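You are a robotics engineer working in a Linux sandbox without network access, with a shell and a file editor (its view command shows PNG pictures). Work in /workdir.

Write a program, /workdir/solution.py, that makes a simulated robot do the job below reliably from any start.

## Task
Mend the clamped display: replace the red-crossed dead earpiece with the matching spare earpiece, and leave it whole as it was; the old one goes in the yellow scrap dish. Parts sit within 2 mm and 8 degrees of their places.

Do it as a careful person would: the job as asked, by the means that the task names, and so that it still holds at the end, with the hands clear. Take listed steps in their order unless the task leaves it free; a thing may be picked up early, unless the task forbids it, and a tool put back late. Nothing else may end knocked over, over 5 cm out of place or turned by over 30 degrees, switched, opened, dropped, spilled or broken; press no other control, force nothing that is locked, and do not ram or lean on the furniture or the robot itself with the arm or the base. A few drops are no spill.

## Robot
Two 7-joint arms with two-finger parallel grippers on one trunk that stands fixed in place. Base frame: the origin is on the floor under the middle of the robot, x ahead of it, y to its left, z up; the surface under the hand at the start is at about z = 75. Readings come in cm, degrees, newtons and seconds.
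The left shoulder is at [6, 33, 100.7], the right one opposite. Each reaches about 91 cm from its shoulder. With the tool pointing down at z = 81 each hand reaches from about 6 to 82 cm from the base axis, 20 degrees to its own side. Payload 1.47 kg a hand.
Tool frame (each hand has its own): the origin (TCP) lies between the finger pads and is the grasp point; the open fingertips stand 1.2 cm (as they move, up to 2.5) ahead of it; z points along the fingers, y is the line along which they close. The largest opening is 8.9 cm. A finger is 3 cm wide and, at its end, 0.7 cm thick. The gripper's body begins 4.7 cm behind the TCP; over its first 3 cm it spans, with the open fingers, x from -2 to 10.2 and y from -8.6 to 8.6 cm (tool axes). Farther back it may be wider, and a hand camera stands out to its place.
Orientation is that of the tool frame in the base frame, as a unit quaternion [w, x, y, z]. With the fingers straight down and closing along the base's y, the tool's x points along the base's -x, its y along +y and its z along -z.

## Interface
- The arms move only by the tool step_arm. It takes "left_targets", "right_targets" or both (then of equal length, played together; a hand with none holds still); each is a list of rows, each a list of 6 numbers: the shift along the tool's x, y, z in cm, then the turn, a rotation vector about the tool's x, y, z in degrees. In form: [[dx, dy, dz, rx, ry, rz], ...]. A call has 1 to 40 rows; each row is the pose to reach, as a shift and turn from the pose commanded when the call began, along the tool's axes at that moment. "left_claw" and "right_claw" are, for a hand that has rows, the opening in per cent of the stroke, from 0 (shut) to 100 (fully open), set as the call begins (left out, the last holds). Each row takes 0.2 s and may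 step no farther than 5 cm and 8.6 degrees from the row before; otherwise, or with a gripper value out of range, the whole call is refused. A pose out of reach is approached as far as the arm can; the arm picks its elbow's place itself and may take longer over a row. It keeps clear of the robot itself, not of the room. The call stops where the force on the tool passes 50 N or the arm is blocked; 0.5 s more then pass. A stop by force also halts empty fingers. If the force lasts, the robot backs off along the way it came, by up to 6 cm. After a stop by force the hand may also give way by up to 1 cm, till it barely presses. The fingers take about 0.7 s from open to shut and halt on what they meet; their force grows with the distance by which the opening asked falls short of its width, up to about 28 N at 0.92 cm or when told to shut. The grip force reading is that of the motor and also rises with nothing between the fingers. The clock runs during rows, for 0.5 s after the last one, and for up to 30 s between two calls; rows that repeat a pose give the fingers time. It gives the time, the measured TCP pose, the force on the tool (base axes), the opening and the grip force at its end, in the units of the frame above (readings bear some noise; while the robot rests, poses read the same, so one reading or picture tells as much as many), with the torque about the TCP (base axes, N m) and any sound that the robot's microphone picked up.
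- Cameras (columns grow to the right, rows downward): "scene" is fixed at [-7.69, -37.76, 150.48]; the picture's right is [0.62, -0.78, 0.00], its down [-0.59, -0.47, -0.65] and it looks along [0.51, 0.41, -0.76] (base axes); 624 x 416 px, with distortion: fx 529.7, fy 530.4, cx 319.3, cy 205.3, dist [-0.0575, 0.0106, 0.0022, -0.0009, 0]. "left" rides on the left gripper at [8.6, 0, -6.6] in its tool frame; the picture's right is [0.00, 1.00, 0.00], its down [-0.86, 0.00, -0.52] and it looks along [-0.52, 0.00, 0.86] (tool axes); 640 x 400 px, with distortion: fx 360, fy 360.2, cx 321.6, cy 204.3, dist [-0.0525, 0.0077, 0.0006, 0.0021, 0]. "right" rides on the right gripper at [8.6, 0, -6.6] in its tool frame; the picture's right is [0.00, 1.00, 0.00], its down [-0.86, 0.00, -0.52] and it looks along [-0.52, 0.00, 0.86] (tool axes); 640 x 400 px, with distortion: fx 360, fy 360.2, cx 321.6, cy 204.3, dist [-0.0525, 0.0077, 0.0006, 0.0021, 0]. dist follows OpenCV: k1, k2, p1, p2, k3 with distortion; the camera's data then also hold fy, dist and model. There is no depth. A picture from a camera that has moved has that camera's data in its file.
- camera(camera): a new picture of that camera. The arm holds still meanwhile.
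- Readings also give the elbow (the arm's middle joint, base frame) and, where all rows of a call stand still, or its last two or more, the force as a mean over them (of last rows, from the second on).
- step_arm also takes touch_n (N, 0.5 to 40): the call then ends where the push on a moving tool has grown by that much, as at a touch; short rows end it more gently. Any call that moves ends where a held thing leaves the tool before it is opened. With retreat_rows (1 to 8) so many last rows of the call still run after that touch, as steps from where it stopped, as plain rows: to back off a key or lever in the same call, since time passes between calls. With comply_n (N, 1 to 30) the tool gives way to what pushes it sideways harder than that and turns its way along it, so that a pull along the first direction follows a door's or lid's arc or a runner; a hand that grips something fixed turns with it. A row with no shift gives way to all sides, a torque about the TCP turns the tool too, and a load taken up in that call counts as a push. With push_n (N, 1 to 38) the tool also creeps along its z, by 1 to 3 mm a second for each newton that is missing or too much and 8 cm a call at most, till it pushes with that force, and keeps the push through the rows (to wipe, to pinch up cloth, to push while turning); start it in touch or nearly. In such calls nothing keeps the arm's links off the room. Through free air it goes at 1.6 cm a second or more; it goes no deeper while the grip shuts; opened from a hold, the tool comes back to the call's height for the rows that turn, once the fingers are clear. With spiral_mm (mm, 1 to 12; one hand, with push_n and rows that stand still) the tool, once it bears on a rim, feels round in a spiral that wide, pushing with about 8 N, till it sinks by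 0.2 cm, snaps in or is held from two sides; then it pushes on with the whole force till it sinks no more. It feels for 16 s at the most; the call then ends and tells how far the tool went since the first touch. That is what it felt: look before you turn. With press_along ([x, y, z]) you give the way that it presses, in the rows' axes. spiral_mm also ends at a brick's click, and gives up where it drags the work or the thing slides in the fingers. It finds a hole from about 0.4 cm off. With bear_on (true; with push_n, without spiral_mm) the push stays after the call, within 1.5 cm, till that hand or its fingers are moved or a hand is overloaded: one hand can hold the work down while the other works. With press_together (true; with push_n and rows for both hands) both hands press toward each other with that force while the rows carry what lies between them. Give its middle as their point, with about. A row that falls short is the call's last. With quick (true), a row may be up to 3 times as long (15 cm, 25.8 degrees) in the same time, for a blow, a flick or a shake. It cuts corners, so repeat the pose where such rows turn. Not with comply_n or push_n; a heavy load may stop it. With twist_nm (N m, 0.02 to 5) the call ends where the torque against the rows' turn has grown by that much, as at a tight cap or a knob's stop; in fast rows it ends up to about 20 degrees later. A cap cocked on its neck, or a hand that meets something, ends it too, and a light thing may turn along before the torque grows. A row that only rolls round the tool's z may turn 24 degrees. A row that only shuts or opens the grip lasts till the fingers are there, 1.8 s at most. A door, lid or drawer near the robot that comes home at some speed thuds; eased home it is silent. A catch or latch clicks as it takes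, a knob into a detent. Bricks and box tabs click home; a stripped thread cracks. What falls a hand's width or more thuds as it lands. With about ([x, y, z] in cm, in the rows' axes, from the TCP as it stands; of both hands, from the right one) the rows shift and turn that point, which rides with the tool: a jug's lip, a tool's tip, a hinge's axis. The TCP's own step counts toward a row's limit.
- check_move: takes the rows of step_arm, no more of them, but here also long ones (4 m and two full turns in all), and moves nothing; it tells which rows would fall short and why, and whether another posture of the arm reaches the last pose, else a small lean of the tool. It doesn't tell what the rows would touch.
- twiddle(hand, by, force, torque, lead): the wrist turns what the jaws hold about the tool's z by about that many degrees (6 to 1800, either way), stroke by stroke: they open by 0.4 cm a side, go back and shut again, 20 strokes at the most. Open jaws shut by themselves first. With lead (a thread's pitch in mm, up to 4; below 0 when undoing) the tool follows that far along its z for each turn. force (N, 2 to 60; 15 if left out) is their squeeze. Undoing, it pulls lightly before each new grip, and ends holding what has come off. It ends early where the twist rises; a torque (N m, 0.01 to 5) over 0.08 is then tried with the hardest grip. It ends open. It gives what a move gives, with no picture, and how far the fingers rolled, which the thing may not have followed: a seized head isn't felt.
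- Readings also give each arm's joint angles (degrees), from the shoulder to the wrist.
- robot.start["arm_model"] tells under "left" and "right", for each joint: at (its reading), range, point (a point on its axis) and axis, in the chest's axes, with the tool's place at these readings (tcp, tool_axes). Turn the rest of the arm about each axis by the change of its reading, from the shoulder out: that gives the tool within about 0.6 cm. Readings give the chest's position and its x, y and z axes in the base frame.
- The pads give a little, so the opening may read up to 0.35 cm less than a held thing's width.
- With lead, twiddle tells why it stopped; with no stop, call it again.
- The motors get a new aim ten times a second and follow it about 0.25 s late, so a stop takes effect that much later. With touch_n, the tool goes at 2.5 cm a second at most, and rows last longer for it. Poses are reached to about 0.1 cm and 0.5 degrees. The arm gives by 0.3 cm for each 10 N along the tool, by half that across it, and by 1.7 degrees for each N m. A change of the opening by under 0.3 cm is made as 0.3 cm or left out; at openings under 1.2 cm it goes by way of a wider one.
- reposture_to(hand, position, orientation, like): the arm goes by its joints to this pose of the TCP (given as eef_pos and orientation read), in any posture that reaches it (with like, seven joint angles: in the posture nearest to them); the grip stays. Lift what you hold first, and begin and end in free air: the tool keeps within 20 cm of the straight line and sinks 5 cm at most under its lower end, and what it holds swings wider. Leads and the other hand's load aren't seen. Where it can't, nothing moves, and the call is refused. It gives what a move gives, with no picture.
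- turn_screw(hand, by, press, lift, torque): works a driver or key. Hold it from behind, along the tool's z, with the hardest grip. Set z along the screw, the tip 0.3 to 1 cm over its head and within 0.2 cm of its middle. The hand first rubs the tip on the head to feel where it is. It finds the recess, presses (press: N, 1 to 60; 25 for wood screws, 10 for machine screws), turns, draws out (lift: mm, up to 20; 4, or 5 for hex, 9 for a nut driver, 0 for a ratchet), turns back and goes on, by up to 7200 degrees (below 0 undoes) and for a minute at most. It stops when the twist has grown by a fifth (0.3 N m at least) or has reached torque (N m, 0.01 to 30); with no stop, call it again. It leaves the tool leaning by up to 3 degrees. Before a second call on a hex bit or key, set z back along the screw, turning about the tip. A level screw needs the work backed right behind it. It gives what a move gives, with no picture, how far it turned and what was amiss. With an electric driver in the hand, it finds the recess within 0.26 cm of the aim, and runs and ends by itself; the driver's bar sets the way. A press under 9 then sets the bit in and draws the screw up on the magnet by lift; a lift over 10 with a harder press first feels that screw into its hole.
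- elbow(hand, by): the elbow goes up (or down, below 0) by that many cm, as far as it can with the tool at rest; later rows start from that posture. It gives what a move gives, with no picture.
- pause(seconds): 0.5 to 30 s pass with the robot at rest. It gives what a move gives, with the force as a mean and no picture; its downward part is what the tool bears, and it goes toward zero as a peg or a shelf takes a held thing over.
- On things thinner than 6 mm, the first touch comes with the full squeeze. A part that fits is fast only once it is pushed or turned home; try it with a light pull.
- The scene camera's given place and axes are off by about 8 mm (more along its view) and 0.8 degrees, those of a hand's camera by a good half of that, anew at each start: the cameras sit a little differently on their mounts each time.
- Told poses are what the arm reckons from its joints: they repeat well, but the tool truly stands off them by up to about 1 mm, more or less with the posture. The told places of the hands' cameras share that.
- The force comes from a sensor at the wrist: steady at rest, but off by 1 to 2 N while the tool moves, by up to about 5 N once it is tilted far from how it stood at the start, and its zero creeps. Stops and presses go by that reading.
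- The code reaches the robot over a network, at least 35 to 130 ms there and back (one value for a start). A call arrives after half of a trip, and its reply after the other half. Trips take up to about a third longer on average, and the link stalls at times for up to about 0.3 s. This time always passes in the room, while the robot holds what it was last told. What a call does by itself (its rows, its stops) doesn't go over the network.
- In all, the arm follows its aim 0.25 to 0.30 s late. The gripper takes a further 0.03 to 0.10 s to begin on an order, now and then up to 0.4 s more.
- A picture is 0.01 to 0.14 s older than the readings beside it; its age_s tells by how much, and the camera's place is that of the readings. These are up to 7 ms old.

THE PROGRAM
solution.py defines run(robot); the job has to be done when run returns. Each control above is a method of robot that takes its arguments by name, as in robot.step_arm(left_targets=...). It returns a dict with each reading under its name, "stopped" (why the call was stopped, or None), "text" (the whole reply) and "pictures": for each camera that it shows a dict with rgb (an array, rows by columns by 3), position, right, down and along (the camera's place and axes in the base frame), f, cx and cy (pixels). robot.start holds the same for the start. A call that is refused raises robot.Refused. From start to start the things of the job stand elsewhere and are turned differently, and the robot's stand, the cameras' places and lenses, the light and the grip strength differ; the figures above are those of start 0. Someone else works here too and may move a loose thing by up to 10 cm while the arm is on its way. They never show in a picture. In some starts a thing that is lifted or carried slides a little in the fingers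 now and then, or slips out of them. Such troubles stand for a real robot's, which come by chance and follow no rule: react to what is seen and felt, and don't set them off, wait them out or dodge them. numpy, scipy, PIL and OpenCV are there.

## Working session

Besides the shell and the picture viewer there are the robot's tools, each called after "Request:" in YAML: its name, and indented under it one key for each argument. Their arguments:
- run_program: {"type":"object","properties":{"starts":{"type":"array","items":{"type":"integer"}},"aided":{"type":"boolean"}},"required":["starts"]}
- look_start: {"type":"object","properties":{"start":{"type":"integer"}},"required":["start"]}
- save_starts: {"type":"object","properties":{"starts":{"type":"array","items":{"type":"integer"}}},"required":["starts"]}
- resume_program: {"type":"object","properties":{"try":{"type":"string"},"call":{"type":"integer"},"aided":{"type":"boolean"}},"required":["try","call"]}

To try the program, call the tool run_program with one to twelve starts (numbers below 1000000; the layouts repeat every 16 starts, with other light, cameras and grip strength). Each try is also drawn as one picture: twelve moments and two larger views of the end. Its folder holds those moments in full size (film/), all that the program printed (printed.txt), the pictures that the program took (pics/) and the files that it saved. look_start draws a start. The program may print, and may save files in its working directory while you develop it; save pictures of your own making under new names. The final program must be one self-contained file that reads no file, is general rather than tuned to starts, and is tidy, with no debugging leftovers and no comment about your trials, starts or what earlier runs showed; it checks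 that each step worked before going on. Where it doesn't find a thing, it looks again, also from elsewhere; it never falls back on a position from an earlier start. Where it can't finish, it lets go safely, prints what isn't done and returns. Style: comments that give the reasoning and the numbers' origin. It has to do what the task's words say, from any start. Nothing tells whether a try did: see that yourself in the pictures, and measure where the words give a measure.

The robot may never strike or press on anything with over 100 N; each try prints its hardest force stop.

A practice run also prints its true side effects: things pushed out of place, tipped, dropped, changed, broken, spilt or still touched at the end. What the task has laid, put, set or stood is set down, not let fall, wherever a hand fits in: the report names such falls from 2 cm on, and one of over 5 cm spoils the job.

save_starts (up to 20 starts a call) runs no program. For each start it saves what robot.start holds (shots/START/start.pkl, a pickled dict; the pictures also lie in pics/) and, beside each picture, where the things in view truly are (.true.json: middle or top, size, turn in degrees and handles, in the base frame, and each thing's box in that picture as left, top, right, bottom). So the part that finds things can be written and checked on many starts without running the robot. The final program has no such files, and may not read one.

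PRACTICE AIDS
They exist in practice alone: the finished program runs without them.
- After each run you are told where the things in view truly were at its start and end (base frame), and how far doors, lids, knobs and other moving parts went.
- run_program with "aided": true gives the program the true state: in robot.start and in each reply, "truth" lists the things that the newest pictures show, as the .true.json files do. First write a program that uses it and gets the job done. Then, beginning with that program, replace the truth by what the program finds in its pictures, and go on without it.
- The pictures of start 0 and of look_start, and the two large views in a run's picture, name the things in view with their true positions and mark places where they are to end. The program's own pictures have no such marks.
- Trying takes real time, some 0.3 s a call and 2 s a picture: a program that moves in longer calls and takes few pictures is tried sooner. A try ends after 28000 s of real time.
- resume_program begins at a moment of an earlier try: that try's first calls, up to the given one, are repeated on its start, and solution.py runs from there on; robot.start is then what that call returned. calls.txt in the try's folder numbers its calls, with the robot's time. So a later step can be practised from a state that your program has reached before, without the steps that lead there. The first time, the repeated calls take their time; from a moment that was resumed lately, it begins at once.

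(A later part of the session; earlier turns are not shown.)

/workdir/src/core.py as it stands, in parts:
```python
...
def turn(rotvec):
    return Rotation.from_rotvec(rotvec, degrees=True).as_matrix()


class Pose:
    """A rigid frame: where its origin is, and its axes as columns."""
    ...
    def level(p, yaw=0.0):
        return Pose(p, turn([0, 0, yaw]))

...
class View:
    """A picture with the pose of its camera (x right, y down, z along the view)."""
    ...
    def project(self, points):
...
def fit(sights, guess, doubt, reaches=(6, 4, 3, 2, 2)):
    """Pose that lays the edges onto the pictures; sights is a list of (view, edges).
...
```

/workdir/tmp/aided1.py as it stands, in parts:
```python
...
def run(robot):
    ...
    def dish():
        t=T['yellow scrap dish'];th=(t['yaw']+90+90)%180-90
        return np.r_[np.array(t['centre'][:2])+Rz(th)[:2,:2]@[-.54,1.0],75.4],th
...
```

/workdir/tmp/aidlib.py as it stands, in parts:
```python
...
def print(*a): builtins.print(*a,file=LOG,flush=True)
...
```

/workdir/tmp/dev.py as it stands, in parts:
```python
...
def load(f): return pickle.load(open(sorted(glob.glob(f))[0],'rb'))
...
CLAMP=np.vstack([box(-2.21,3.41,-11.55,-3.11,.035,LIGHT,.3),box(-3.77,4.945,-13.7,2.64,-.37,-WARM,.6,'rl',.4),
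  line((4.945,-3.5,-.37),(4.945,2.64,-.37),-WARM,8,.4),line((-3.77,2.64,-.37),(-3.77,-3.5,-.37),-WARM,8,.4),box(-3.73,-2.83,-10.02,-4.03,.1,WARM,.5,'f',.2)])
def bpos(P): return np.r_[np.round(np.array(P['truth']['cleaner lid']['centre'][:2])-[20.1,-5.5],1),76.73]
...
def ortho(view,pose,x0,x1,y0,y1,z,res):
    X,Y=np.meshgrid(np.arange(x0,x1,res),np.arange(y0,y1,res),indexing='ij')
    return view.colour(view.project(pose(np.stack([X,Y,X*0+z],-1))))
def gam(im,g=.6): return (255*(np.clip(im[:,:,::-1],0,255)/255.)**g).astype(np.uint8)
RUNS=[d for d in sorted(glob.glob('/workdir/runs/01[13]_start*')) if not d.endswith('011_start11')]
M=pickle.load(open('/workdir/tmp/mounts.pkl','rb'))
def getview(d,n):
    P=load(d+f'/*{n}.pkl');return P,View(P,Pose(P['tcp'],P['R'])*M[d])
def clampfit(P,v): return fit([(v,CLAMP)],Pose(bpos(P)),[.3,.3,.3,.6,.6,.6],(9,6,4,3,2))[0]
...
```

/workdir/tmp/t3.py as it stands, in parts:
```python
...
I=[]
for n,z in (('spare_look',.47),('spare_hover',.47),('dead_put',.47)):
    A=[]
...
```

View /workdir/tmp/a.png

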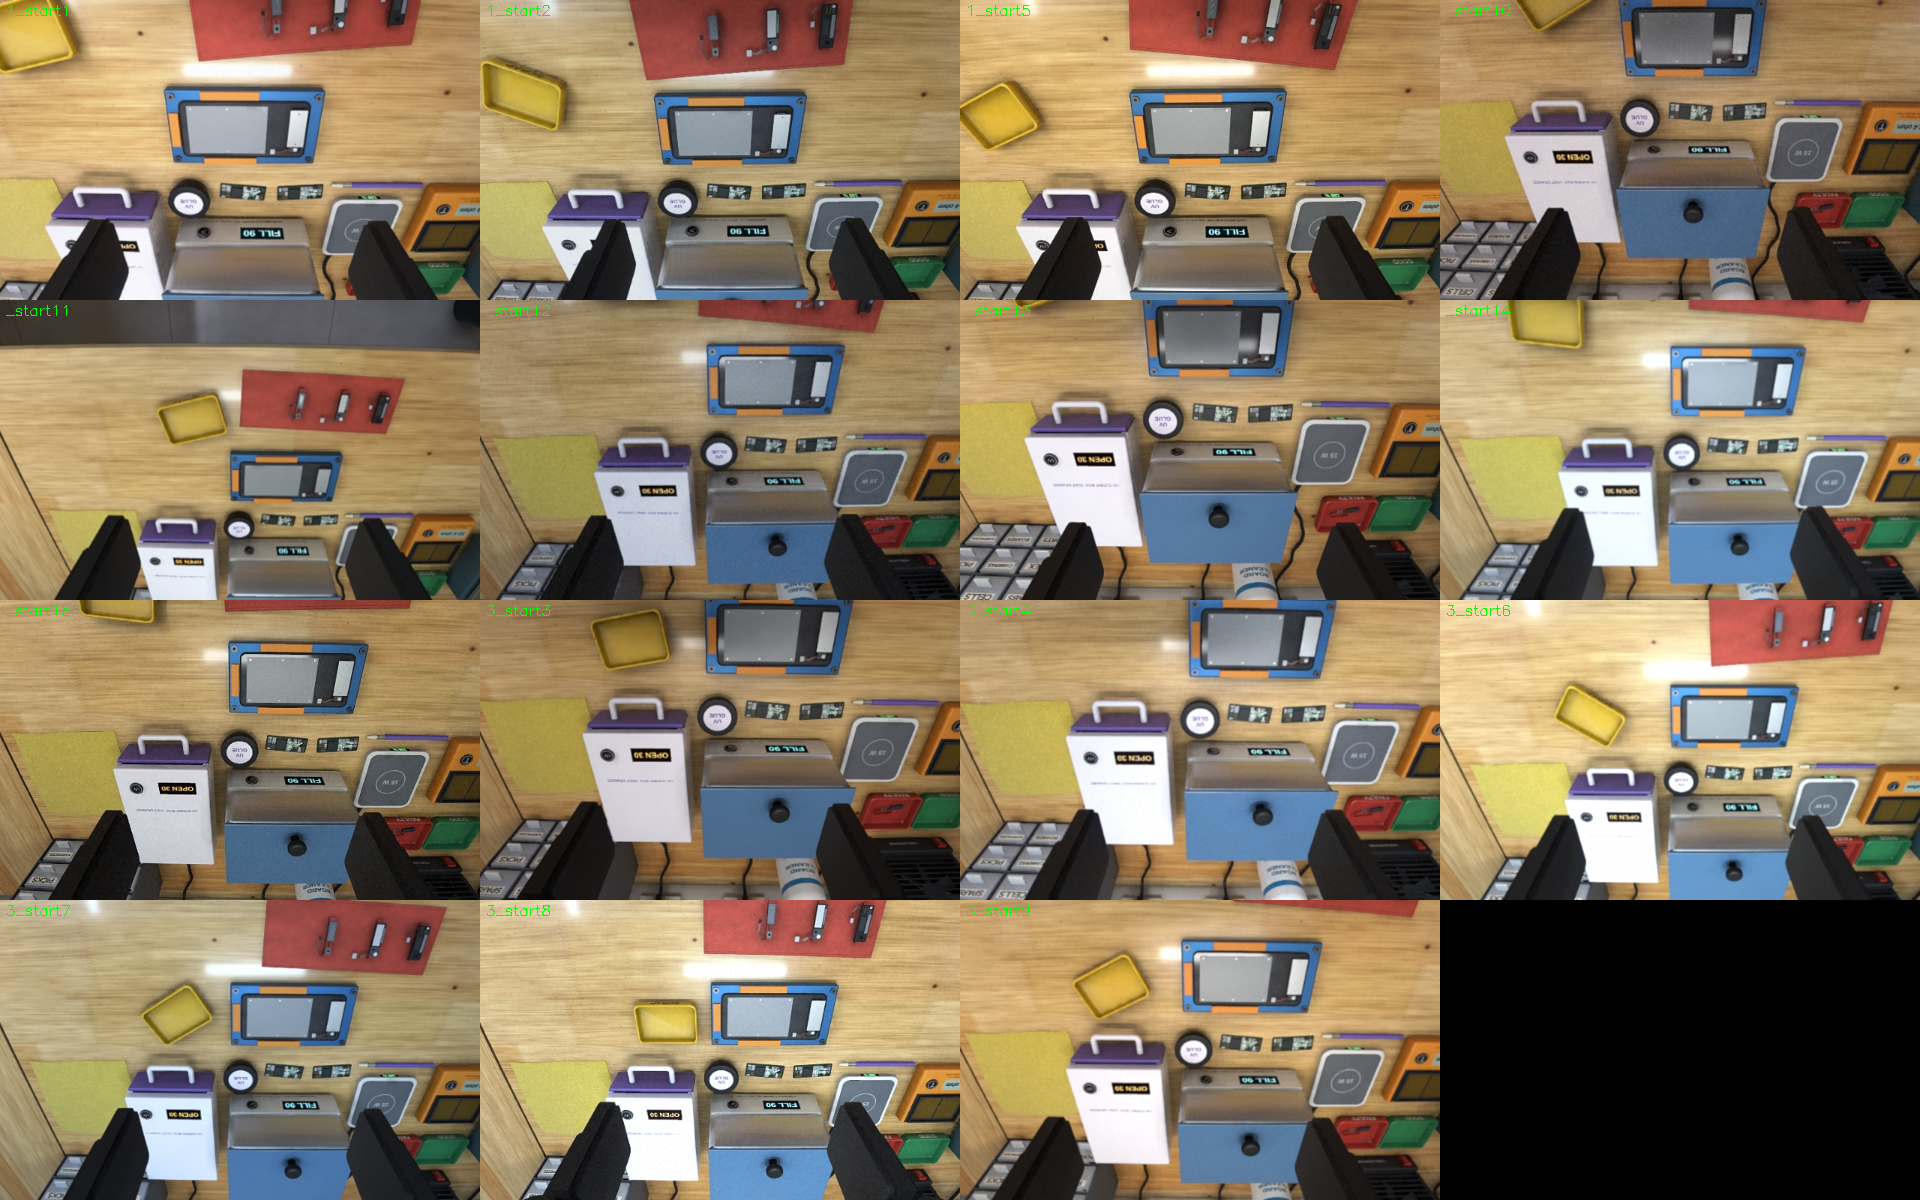

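```bash
cd /workdir; cat >> tmp/dev.py <<'E'
KEY={'bracket':'earpiece bracket','camera':'selfie camera','dead':'red-crossed dead earpiece','spare':'matching spare earpiece'}
CEN={'bracket':(0,0),'camera':(-.8,0),'dead':(1.2,-1.0),'spare':(1.2,-1.0)}
def truthpose(P,k):
    "seat frame of part k in the clamp frame"
    t=P['truth'][KEY[k]];th=(t['yaw']+90+180)%360-180
    return Pose.level(np.r_[np.array(t['centre'][:2])-turn([0,0,th])[:2,:2]@CEN[k],t['foot_top_z'][0]]-bpos(P),th)
def files(d,n): return sorted(glob.glob(d+f'/*_{n}.pkl'))
def anchored(d,f):
    P=pickle.load(open(f,'rb'));v=View(P,Pose(P['tcp'],P['R'])*M[d])
    c,ok=fit([(v,CLAMP)],Pose(bpos(P)),[.3,.3,.3,.6,.6,.6],(9,6,4,3,2))
    if ok.sum()<30: c=Pose(bpos(P))
    v.pose=c.inverse*v.pose;v.hand=c.inverse*Pose(P['tcp'],P['R'])
    return P,v
E
cat > tmp/t1.py <<'E'
import sys;sys.path.insert(0,'/workdir/tmp')
from dev import *
k=sys.argv[1];x0,x1,y0,y1,z=map(float,sys.argv[2:7]);res=float(sys.argv[7])
rows=[]
for n in sys.argv[8:]:
    n,i=n.split(':');I=[]
    for d in RUNS:
        F=files(d,n)
        if len(F)<=int(i): I.append(I[0]*0);continue
        P,v=anchored(d,F[int(i)])
        im=gam(ortho(v,truthpose(P,k),x0,x1,y0,y1,z,res),.7).copy();cv2.putText(im,d.split('start')[1],(2,12),0,.4,(0,255,0),1);I.append(im)
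    rows.append(np.hstack(I))
cv2.imwrite('tmp/a.png',np.vstack(rows));print(np.vstack(rows).shape)
E
python3 tmp/t1.py camera -2.8 1 -1.25 1.25 .53 .02 camera_look:0 camera_hover:0 camera_held:0 camera_look:1 camera_hover:1 camera_held:1 camera_pressed:0
```

```text
(1330, 1875, 3)
```

View /workdir/tmp/a.png

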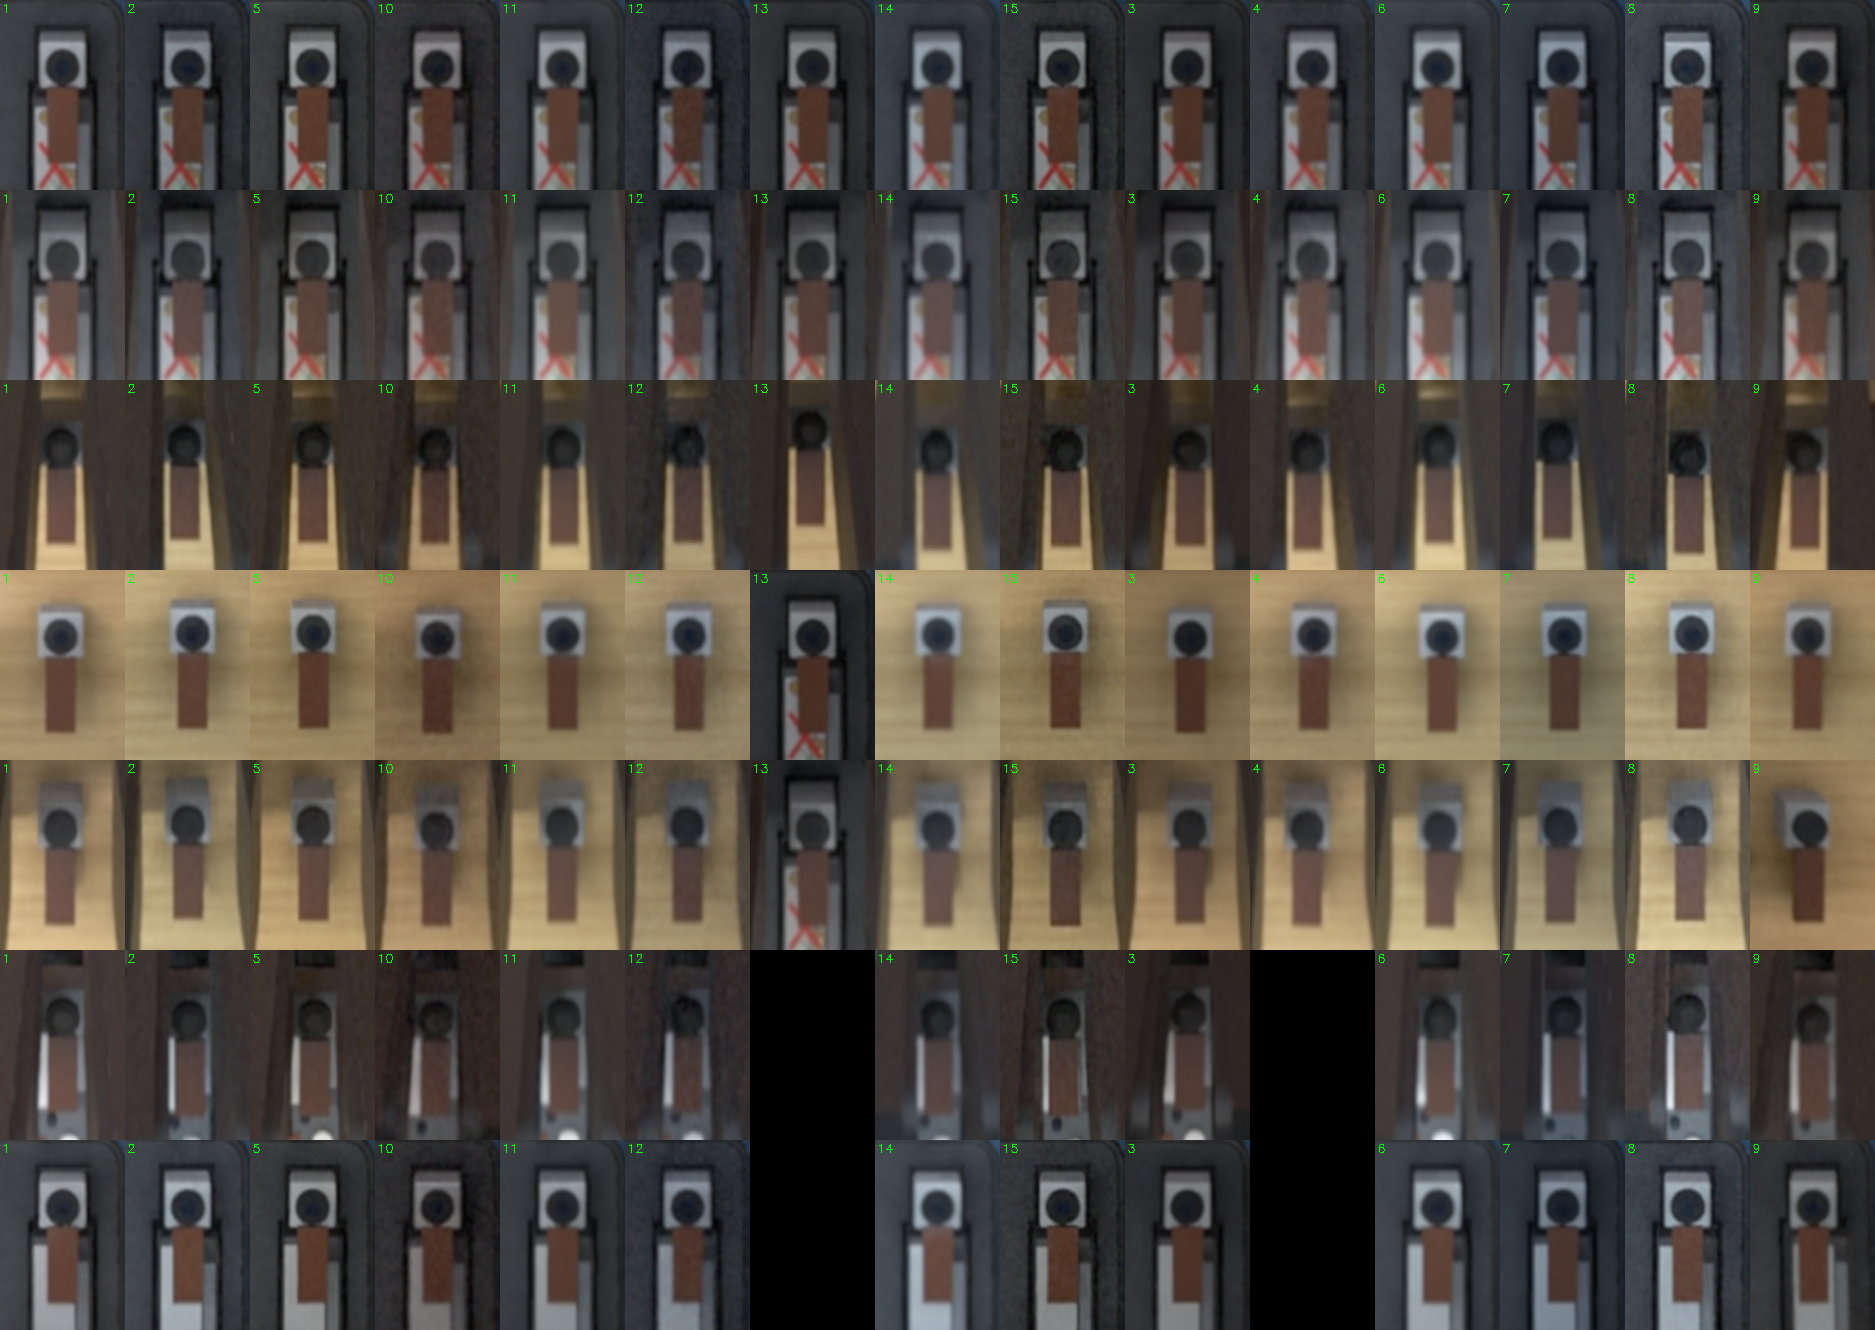

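```bash
cd /workdir; python3 tmp/t1.py spare -1.6 3.9 -2.9 1.3 .43 .033 spare_look:0 spare_hover:0 spare_lift:0 spare_held:0 spare_put:0 spare_seated:0; cp tmp/a.png tmp/b.png;  python3 tmp/t1.py bracket -3.2 2.8 -1.9 1.9 .745 .03 bracket_look:0 bracket_hover:0 bracket_held:0 bracket_look:1 bracket_held:1 bracket_pressed:0
```

```text
(1002, 1920, 3)
(1200, 1905, 3)
```

View /workdir/tmp/b.png

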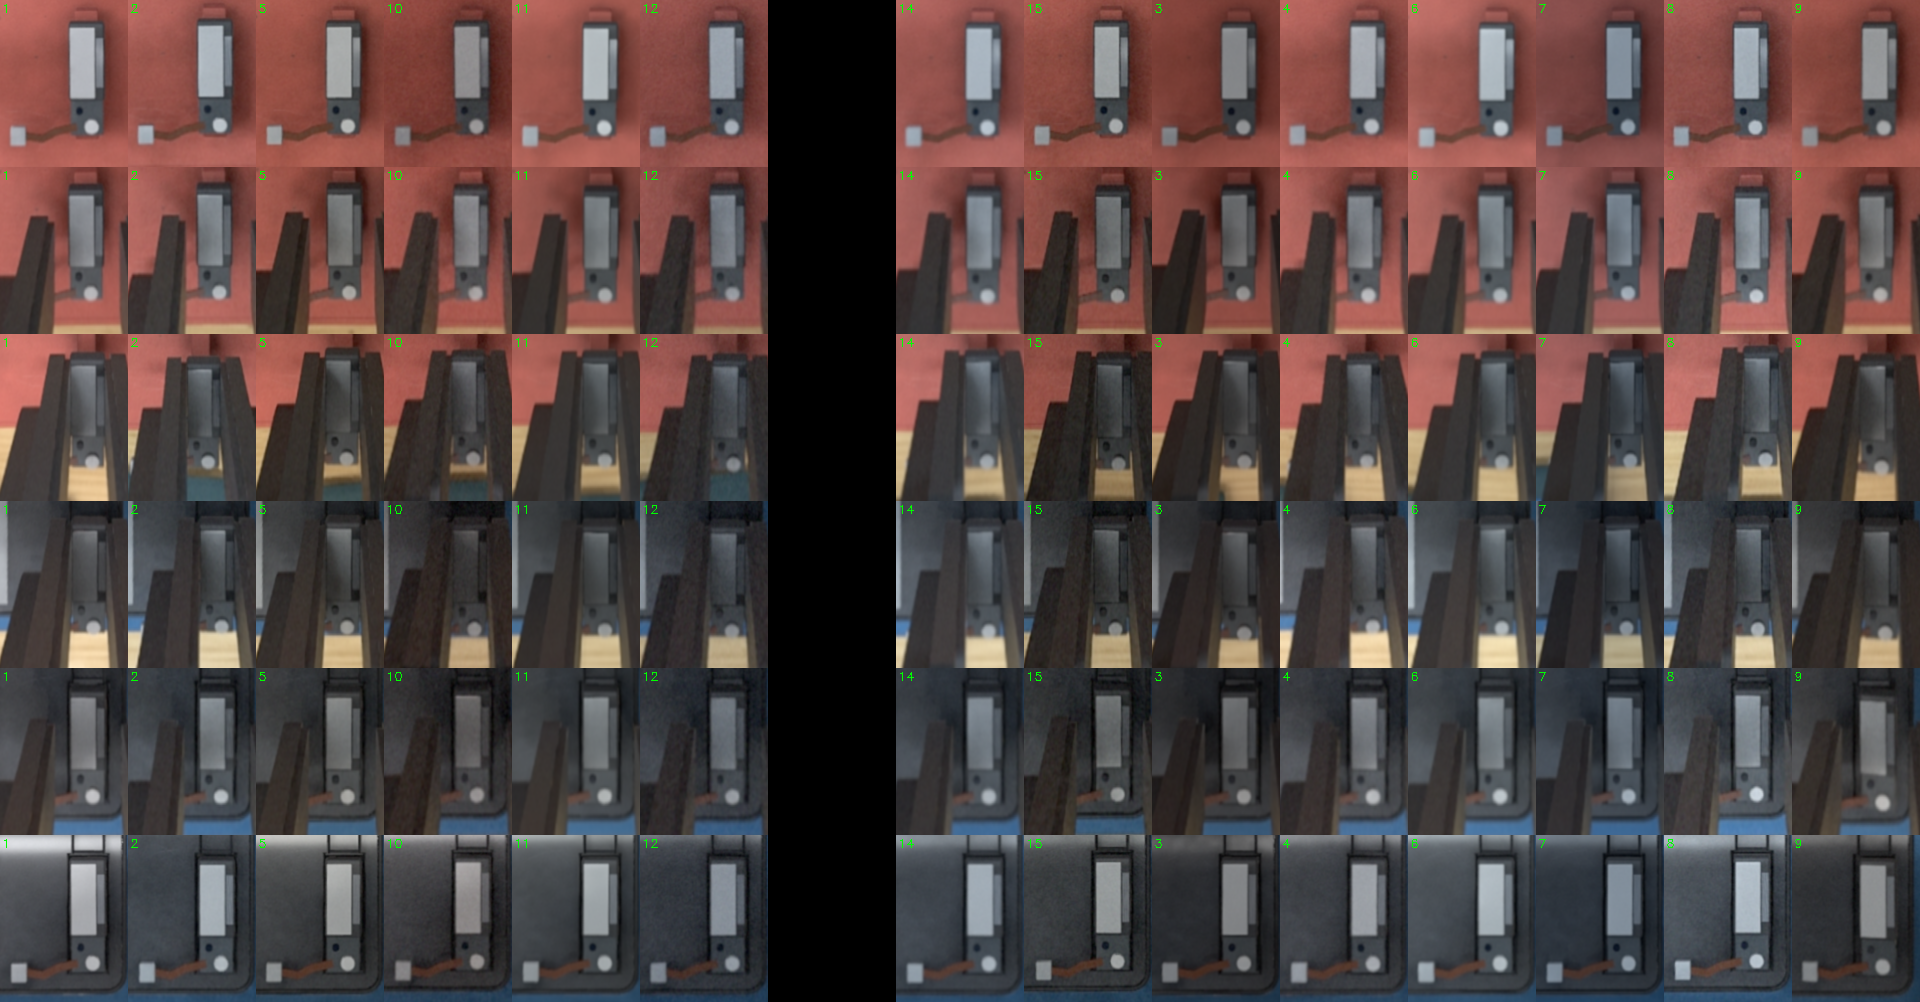

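View /workdir/tmp/a.png

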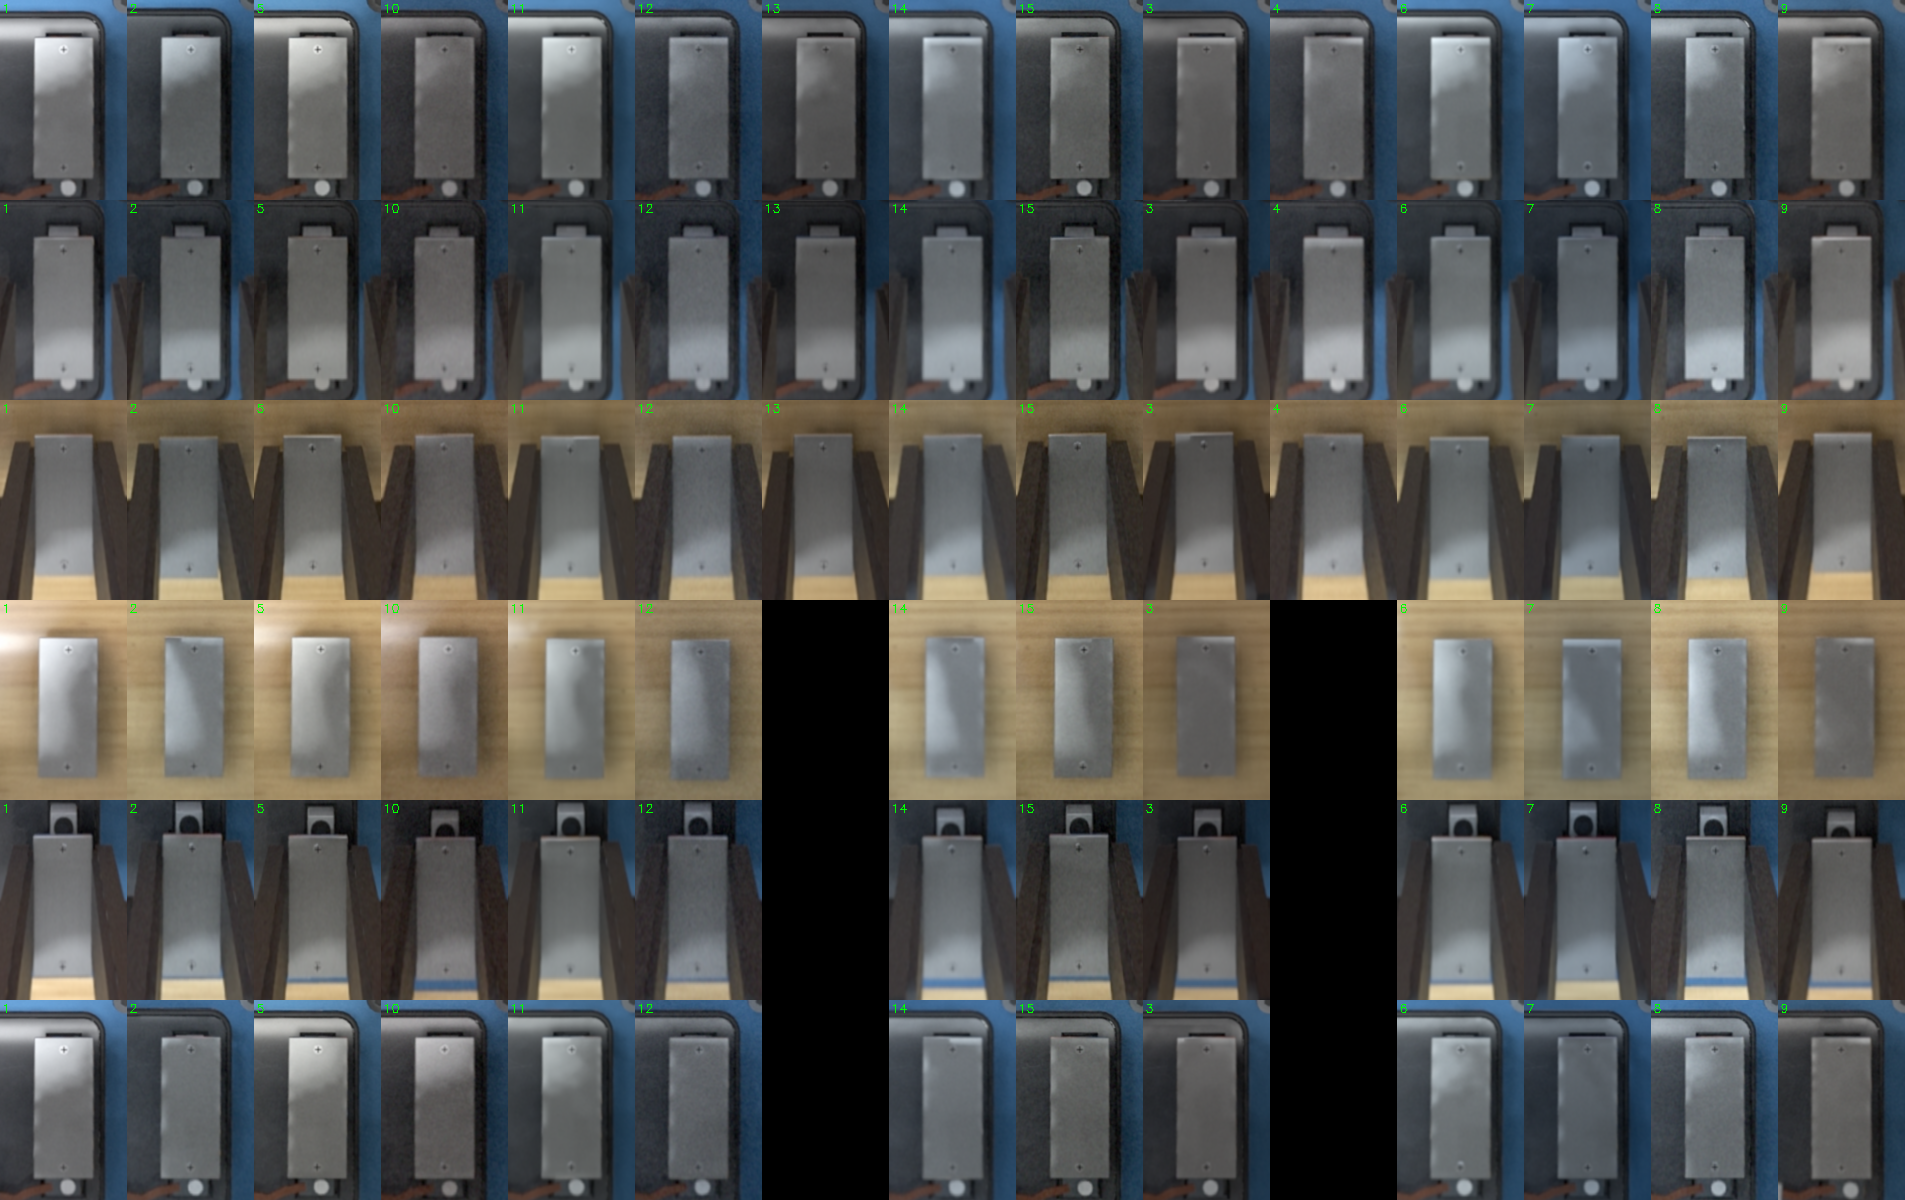

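```bash
cd /workdir; cat > tmp/t2.py <<'E'
import sys;sys.path.insert(0,'/workdir/tmp')
from dev import *
rows=[]
for n in ['dish','dead_held','dead_put']:
    I=[]
    for d in RUNS[::2]:
        F=files(d,n)
        if not F: I.append(I[0]*0);continue
        P,v=anchored(d,F[-1] if n!='dish' else F[0]);t=P['truth']['yellow scrap dish']
        if n=='dish':print(t)
        im=gam(ortho(v,Pose.level(np.r_[t['centre'][:2],76.6]-bpos(P),(t['yaw']+180)%180-90),-4.5,4.5,-6,6,0,.05),.9).copy();cv2.putText(im,d.split('start')[1],(2,12),0,.4,(0,255,0),1);I.append(im)
    rows.append(np.hstack(I))
I=[]
for d,n in [(RUNS[0],'jig'),(RUNS[3],'fing60'),(RUNS[4],'fing22'),(RUNS[5],'camera_held')]:
    P=load(d+f'/*{n}.pkl');v=View(P,M[d]);w=P['w'];im=gam(v.rgb).copy()
    tip=np.interp(w,[0,1.27,2.0,2.68,3.59,5.28,8.89],[2.02,2.11,2.11,2.10,2.04,1.83,.83])+.085
    for s in (-1,1):
        pts=np.array([(x,s*(w/2+y),tip-z) for x in (-1.6,1.6) for y,z in ((0,0),(.7,0),(0,6),(3,6))])
        cv2.polylines(im,[cv2.convexHull(v.project(pts).round().astype(np.int32))],True,(0,255,0))
    I.append(cv2.resize(im,(480,300)))
rows.append(np.hstack(I))
cv2.imwrite('tmp/a.png',np.vstack(rows));print(np.vstack(rows).shape)
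E
python3 tmp/t2.py | cut -c1-250 | tail -3
```

```text
{'name': 'yellow scrap dish', 'centre': [53.8, -24.0, 75.8], 'size': [8.4, 5.8, 1.6], 'yaw': -58.0, 'tilt': 0, 'foot_top_z': [75.0, 76.6]}
{'name': 'yellow scrap dish', 'centre': [50.1, -25.6, 75.8], 'size': [8.4, 5.8, 1.6], 'yaw': -65.0, 'tilt': 0, 'foot_top_z': [75.0, 76.6]}
(840, 1920, 3)
```

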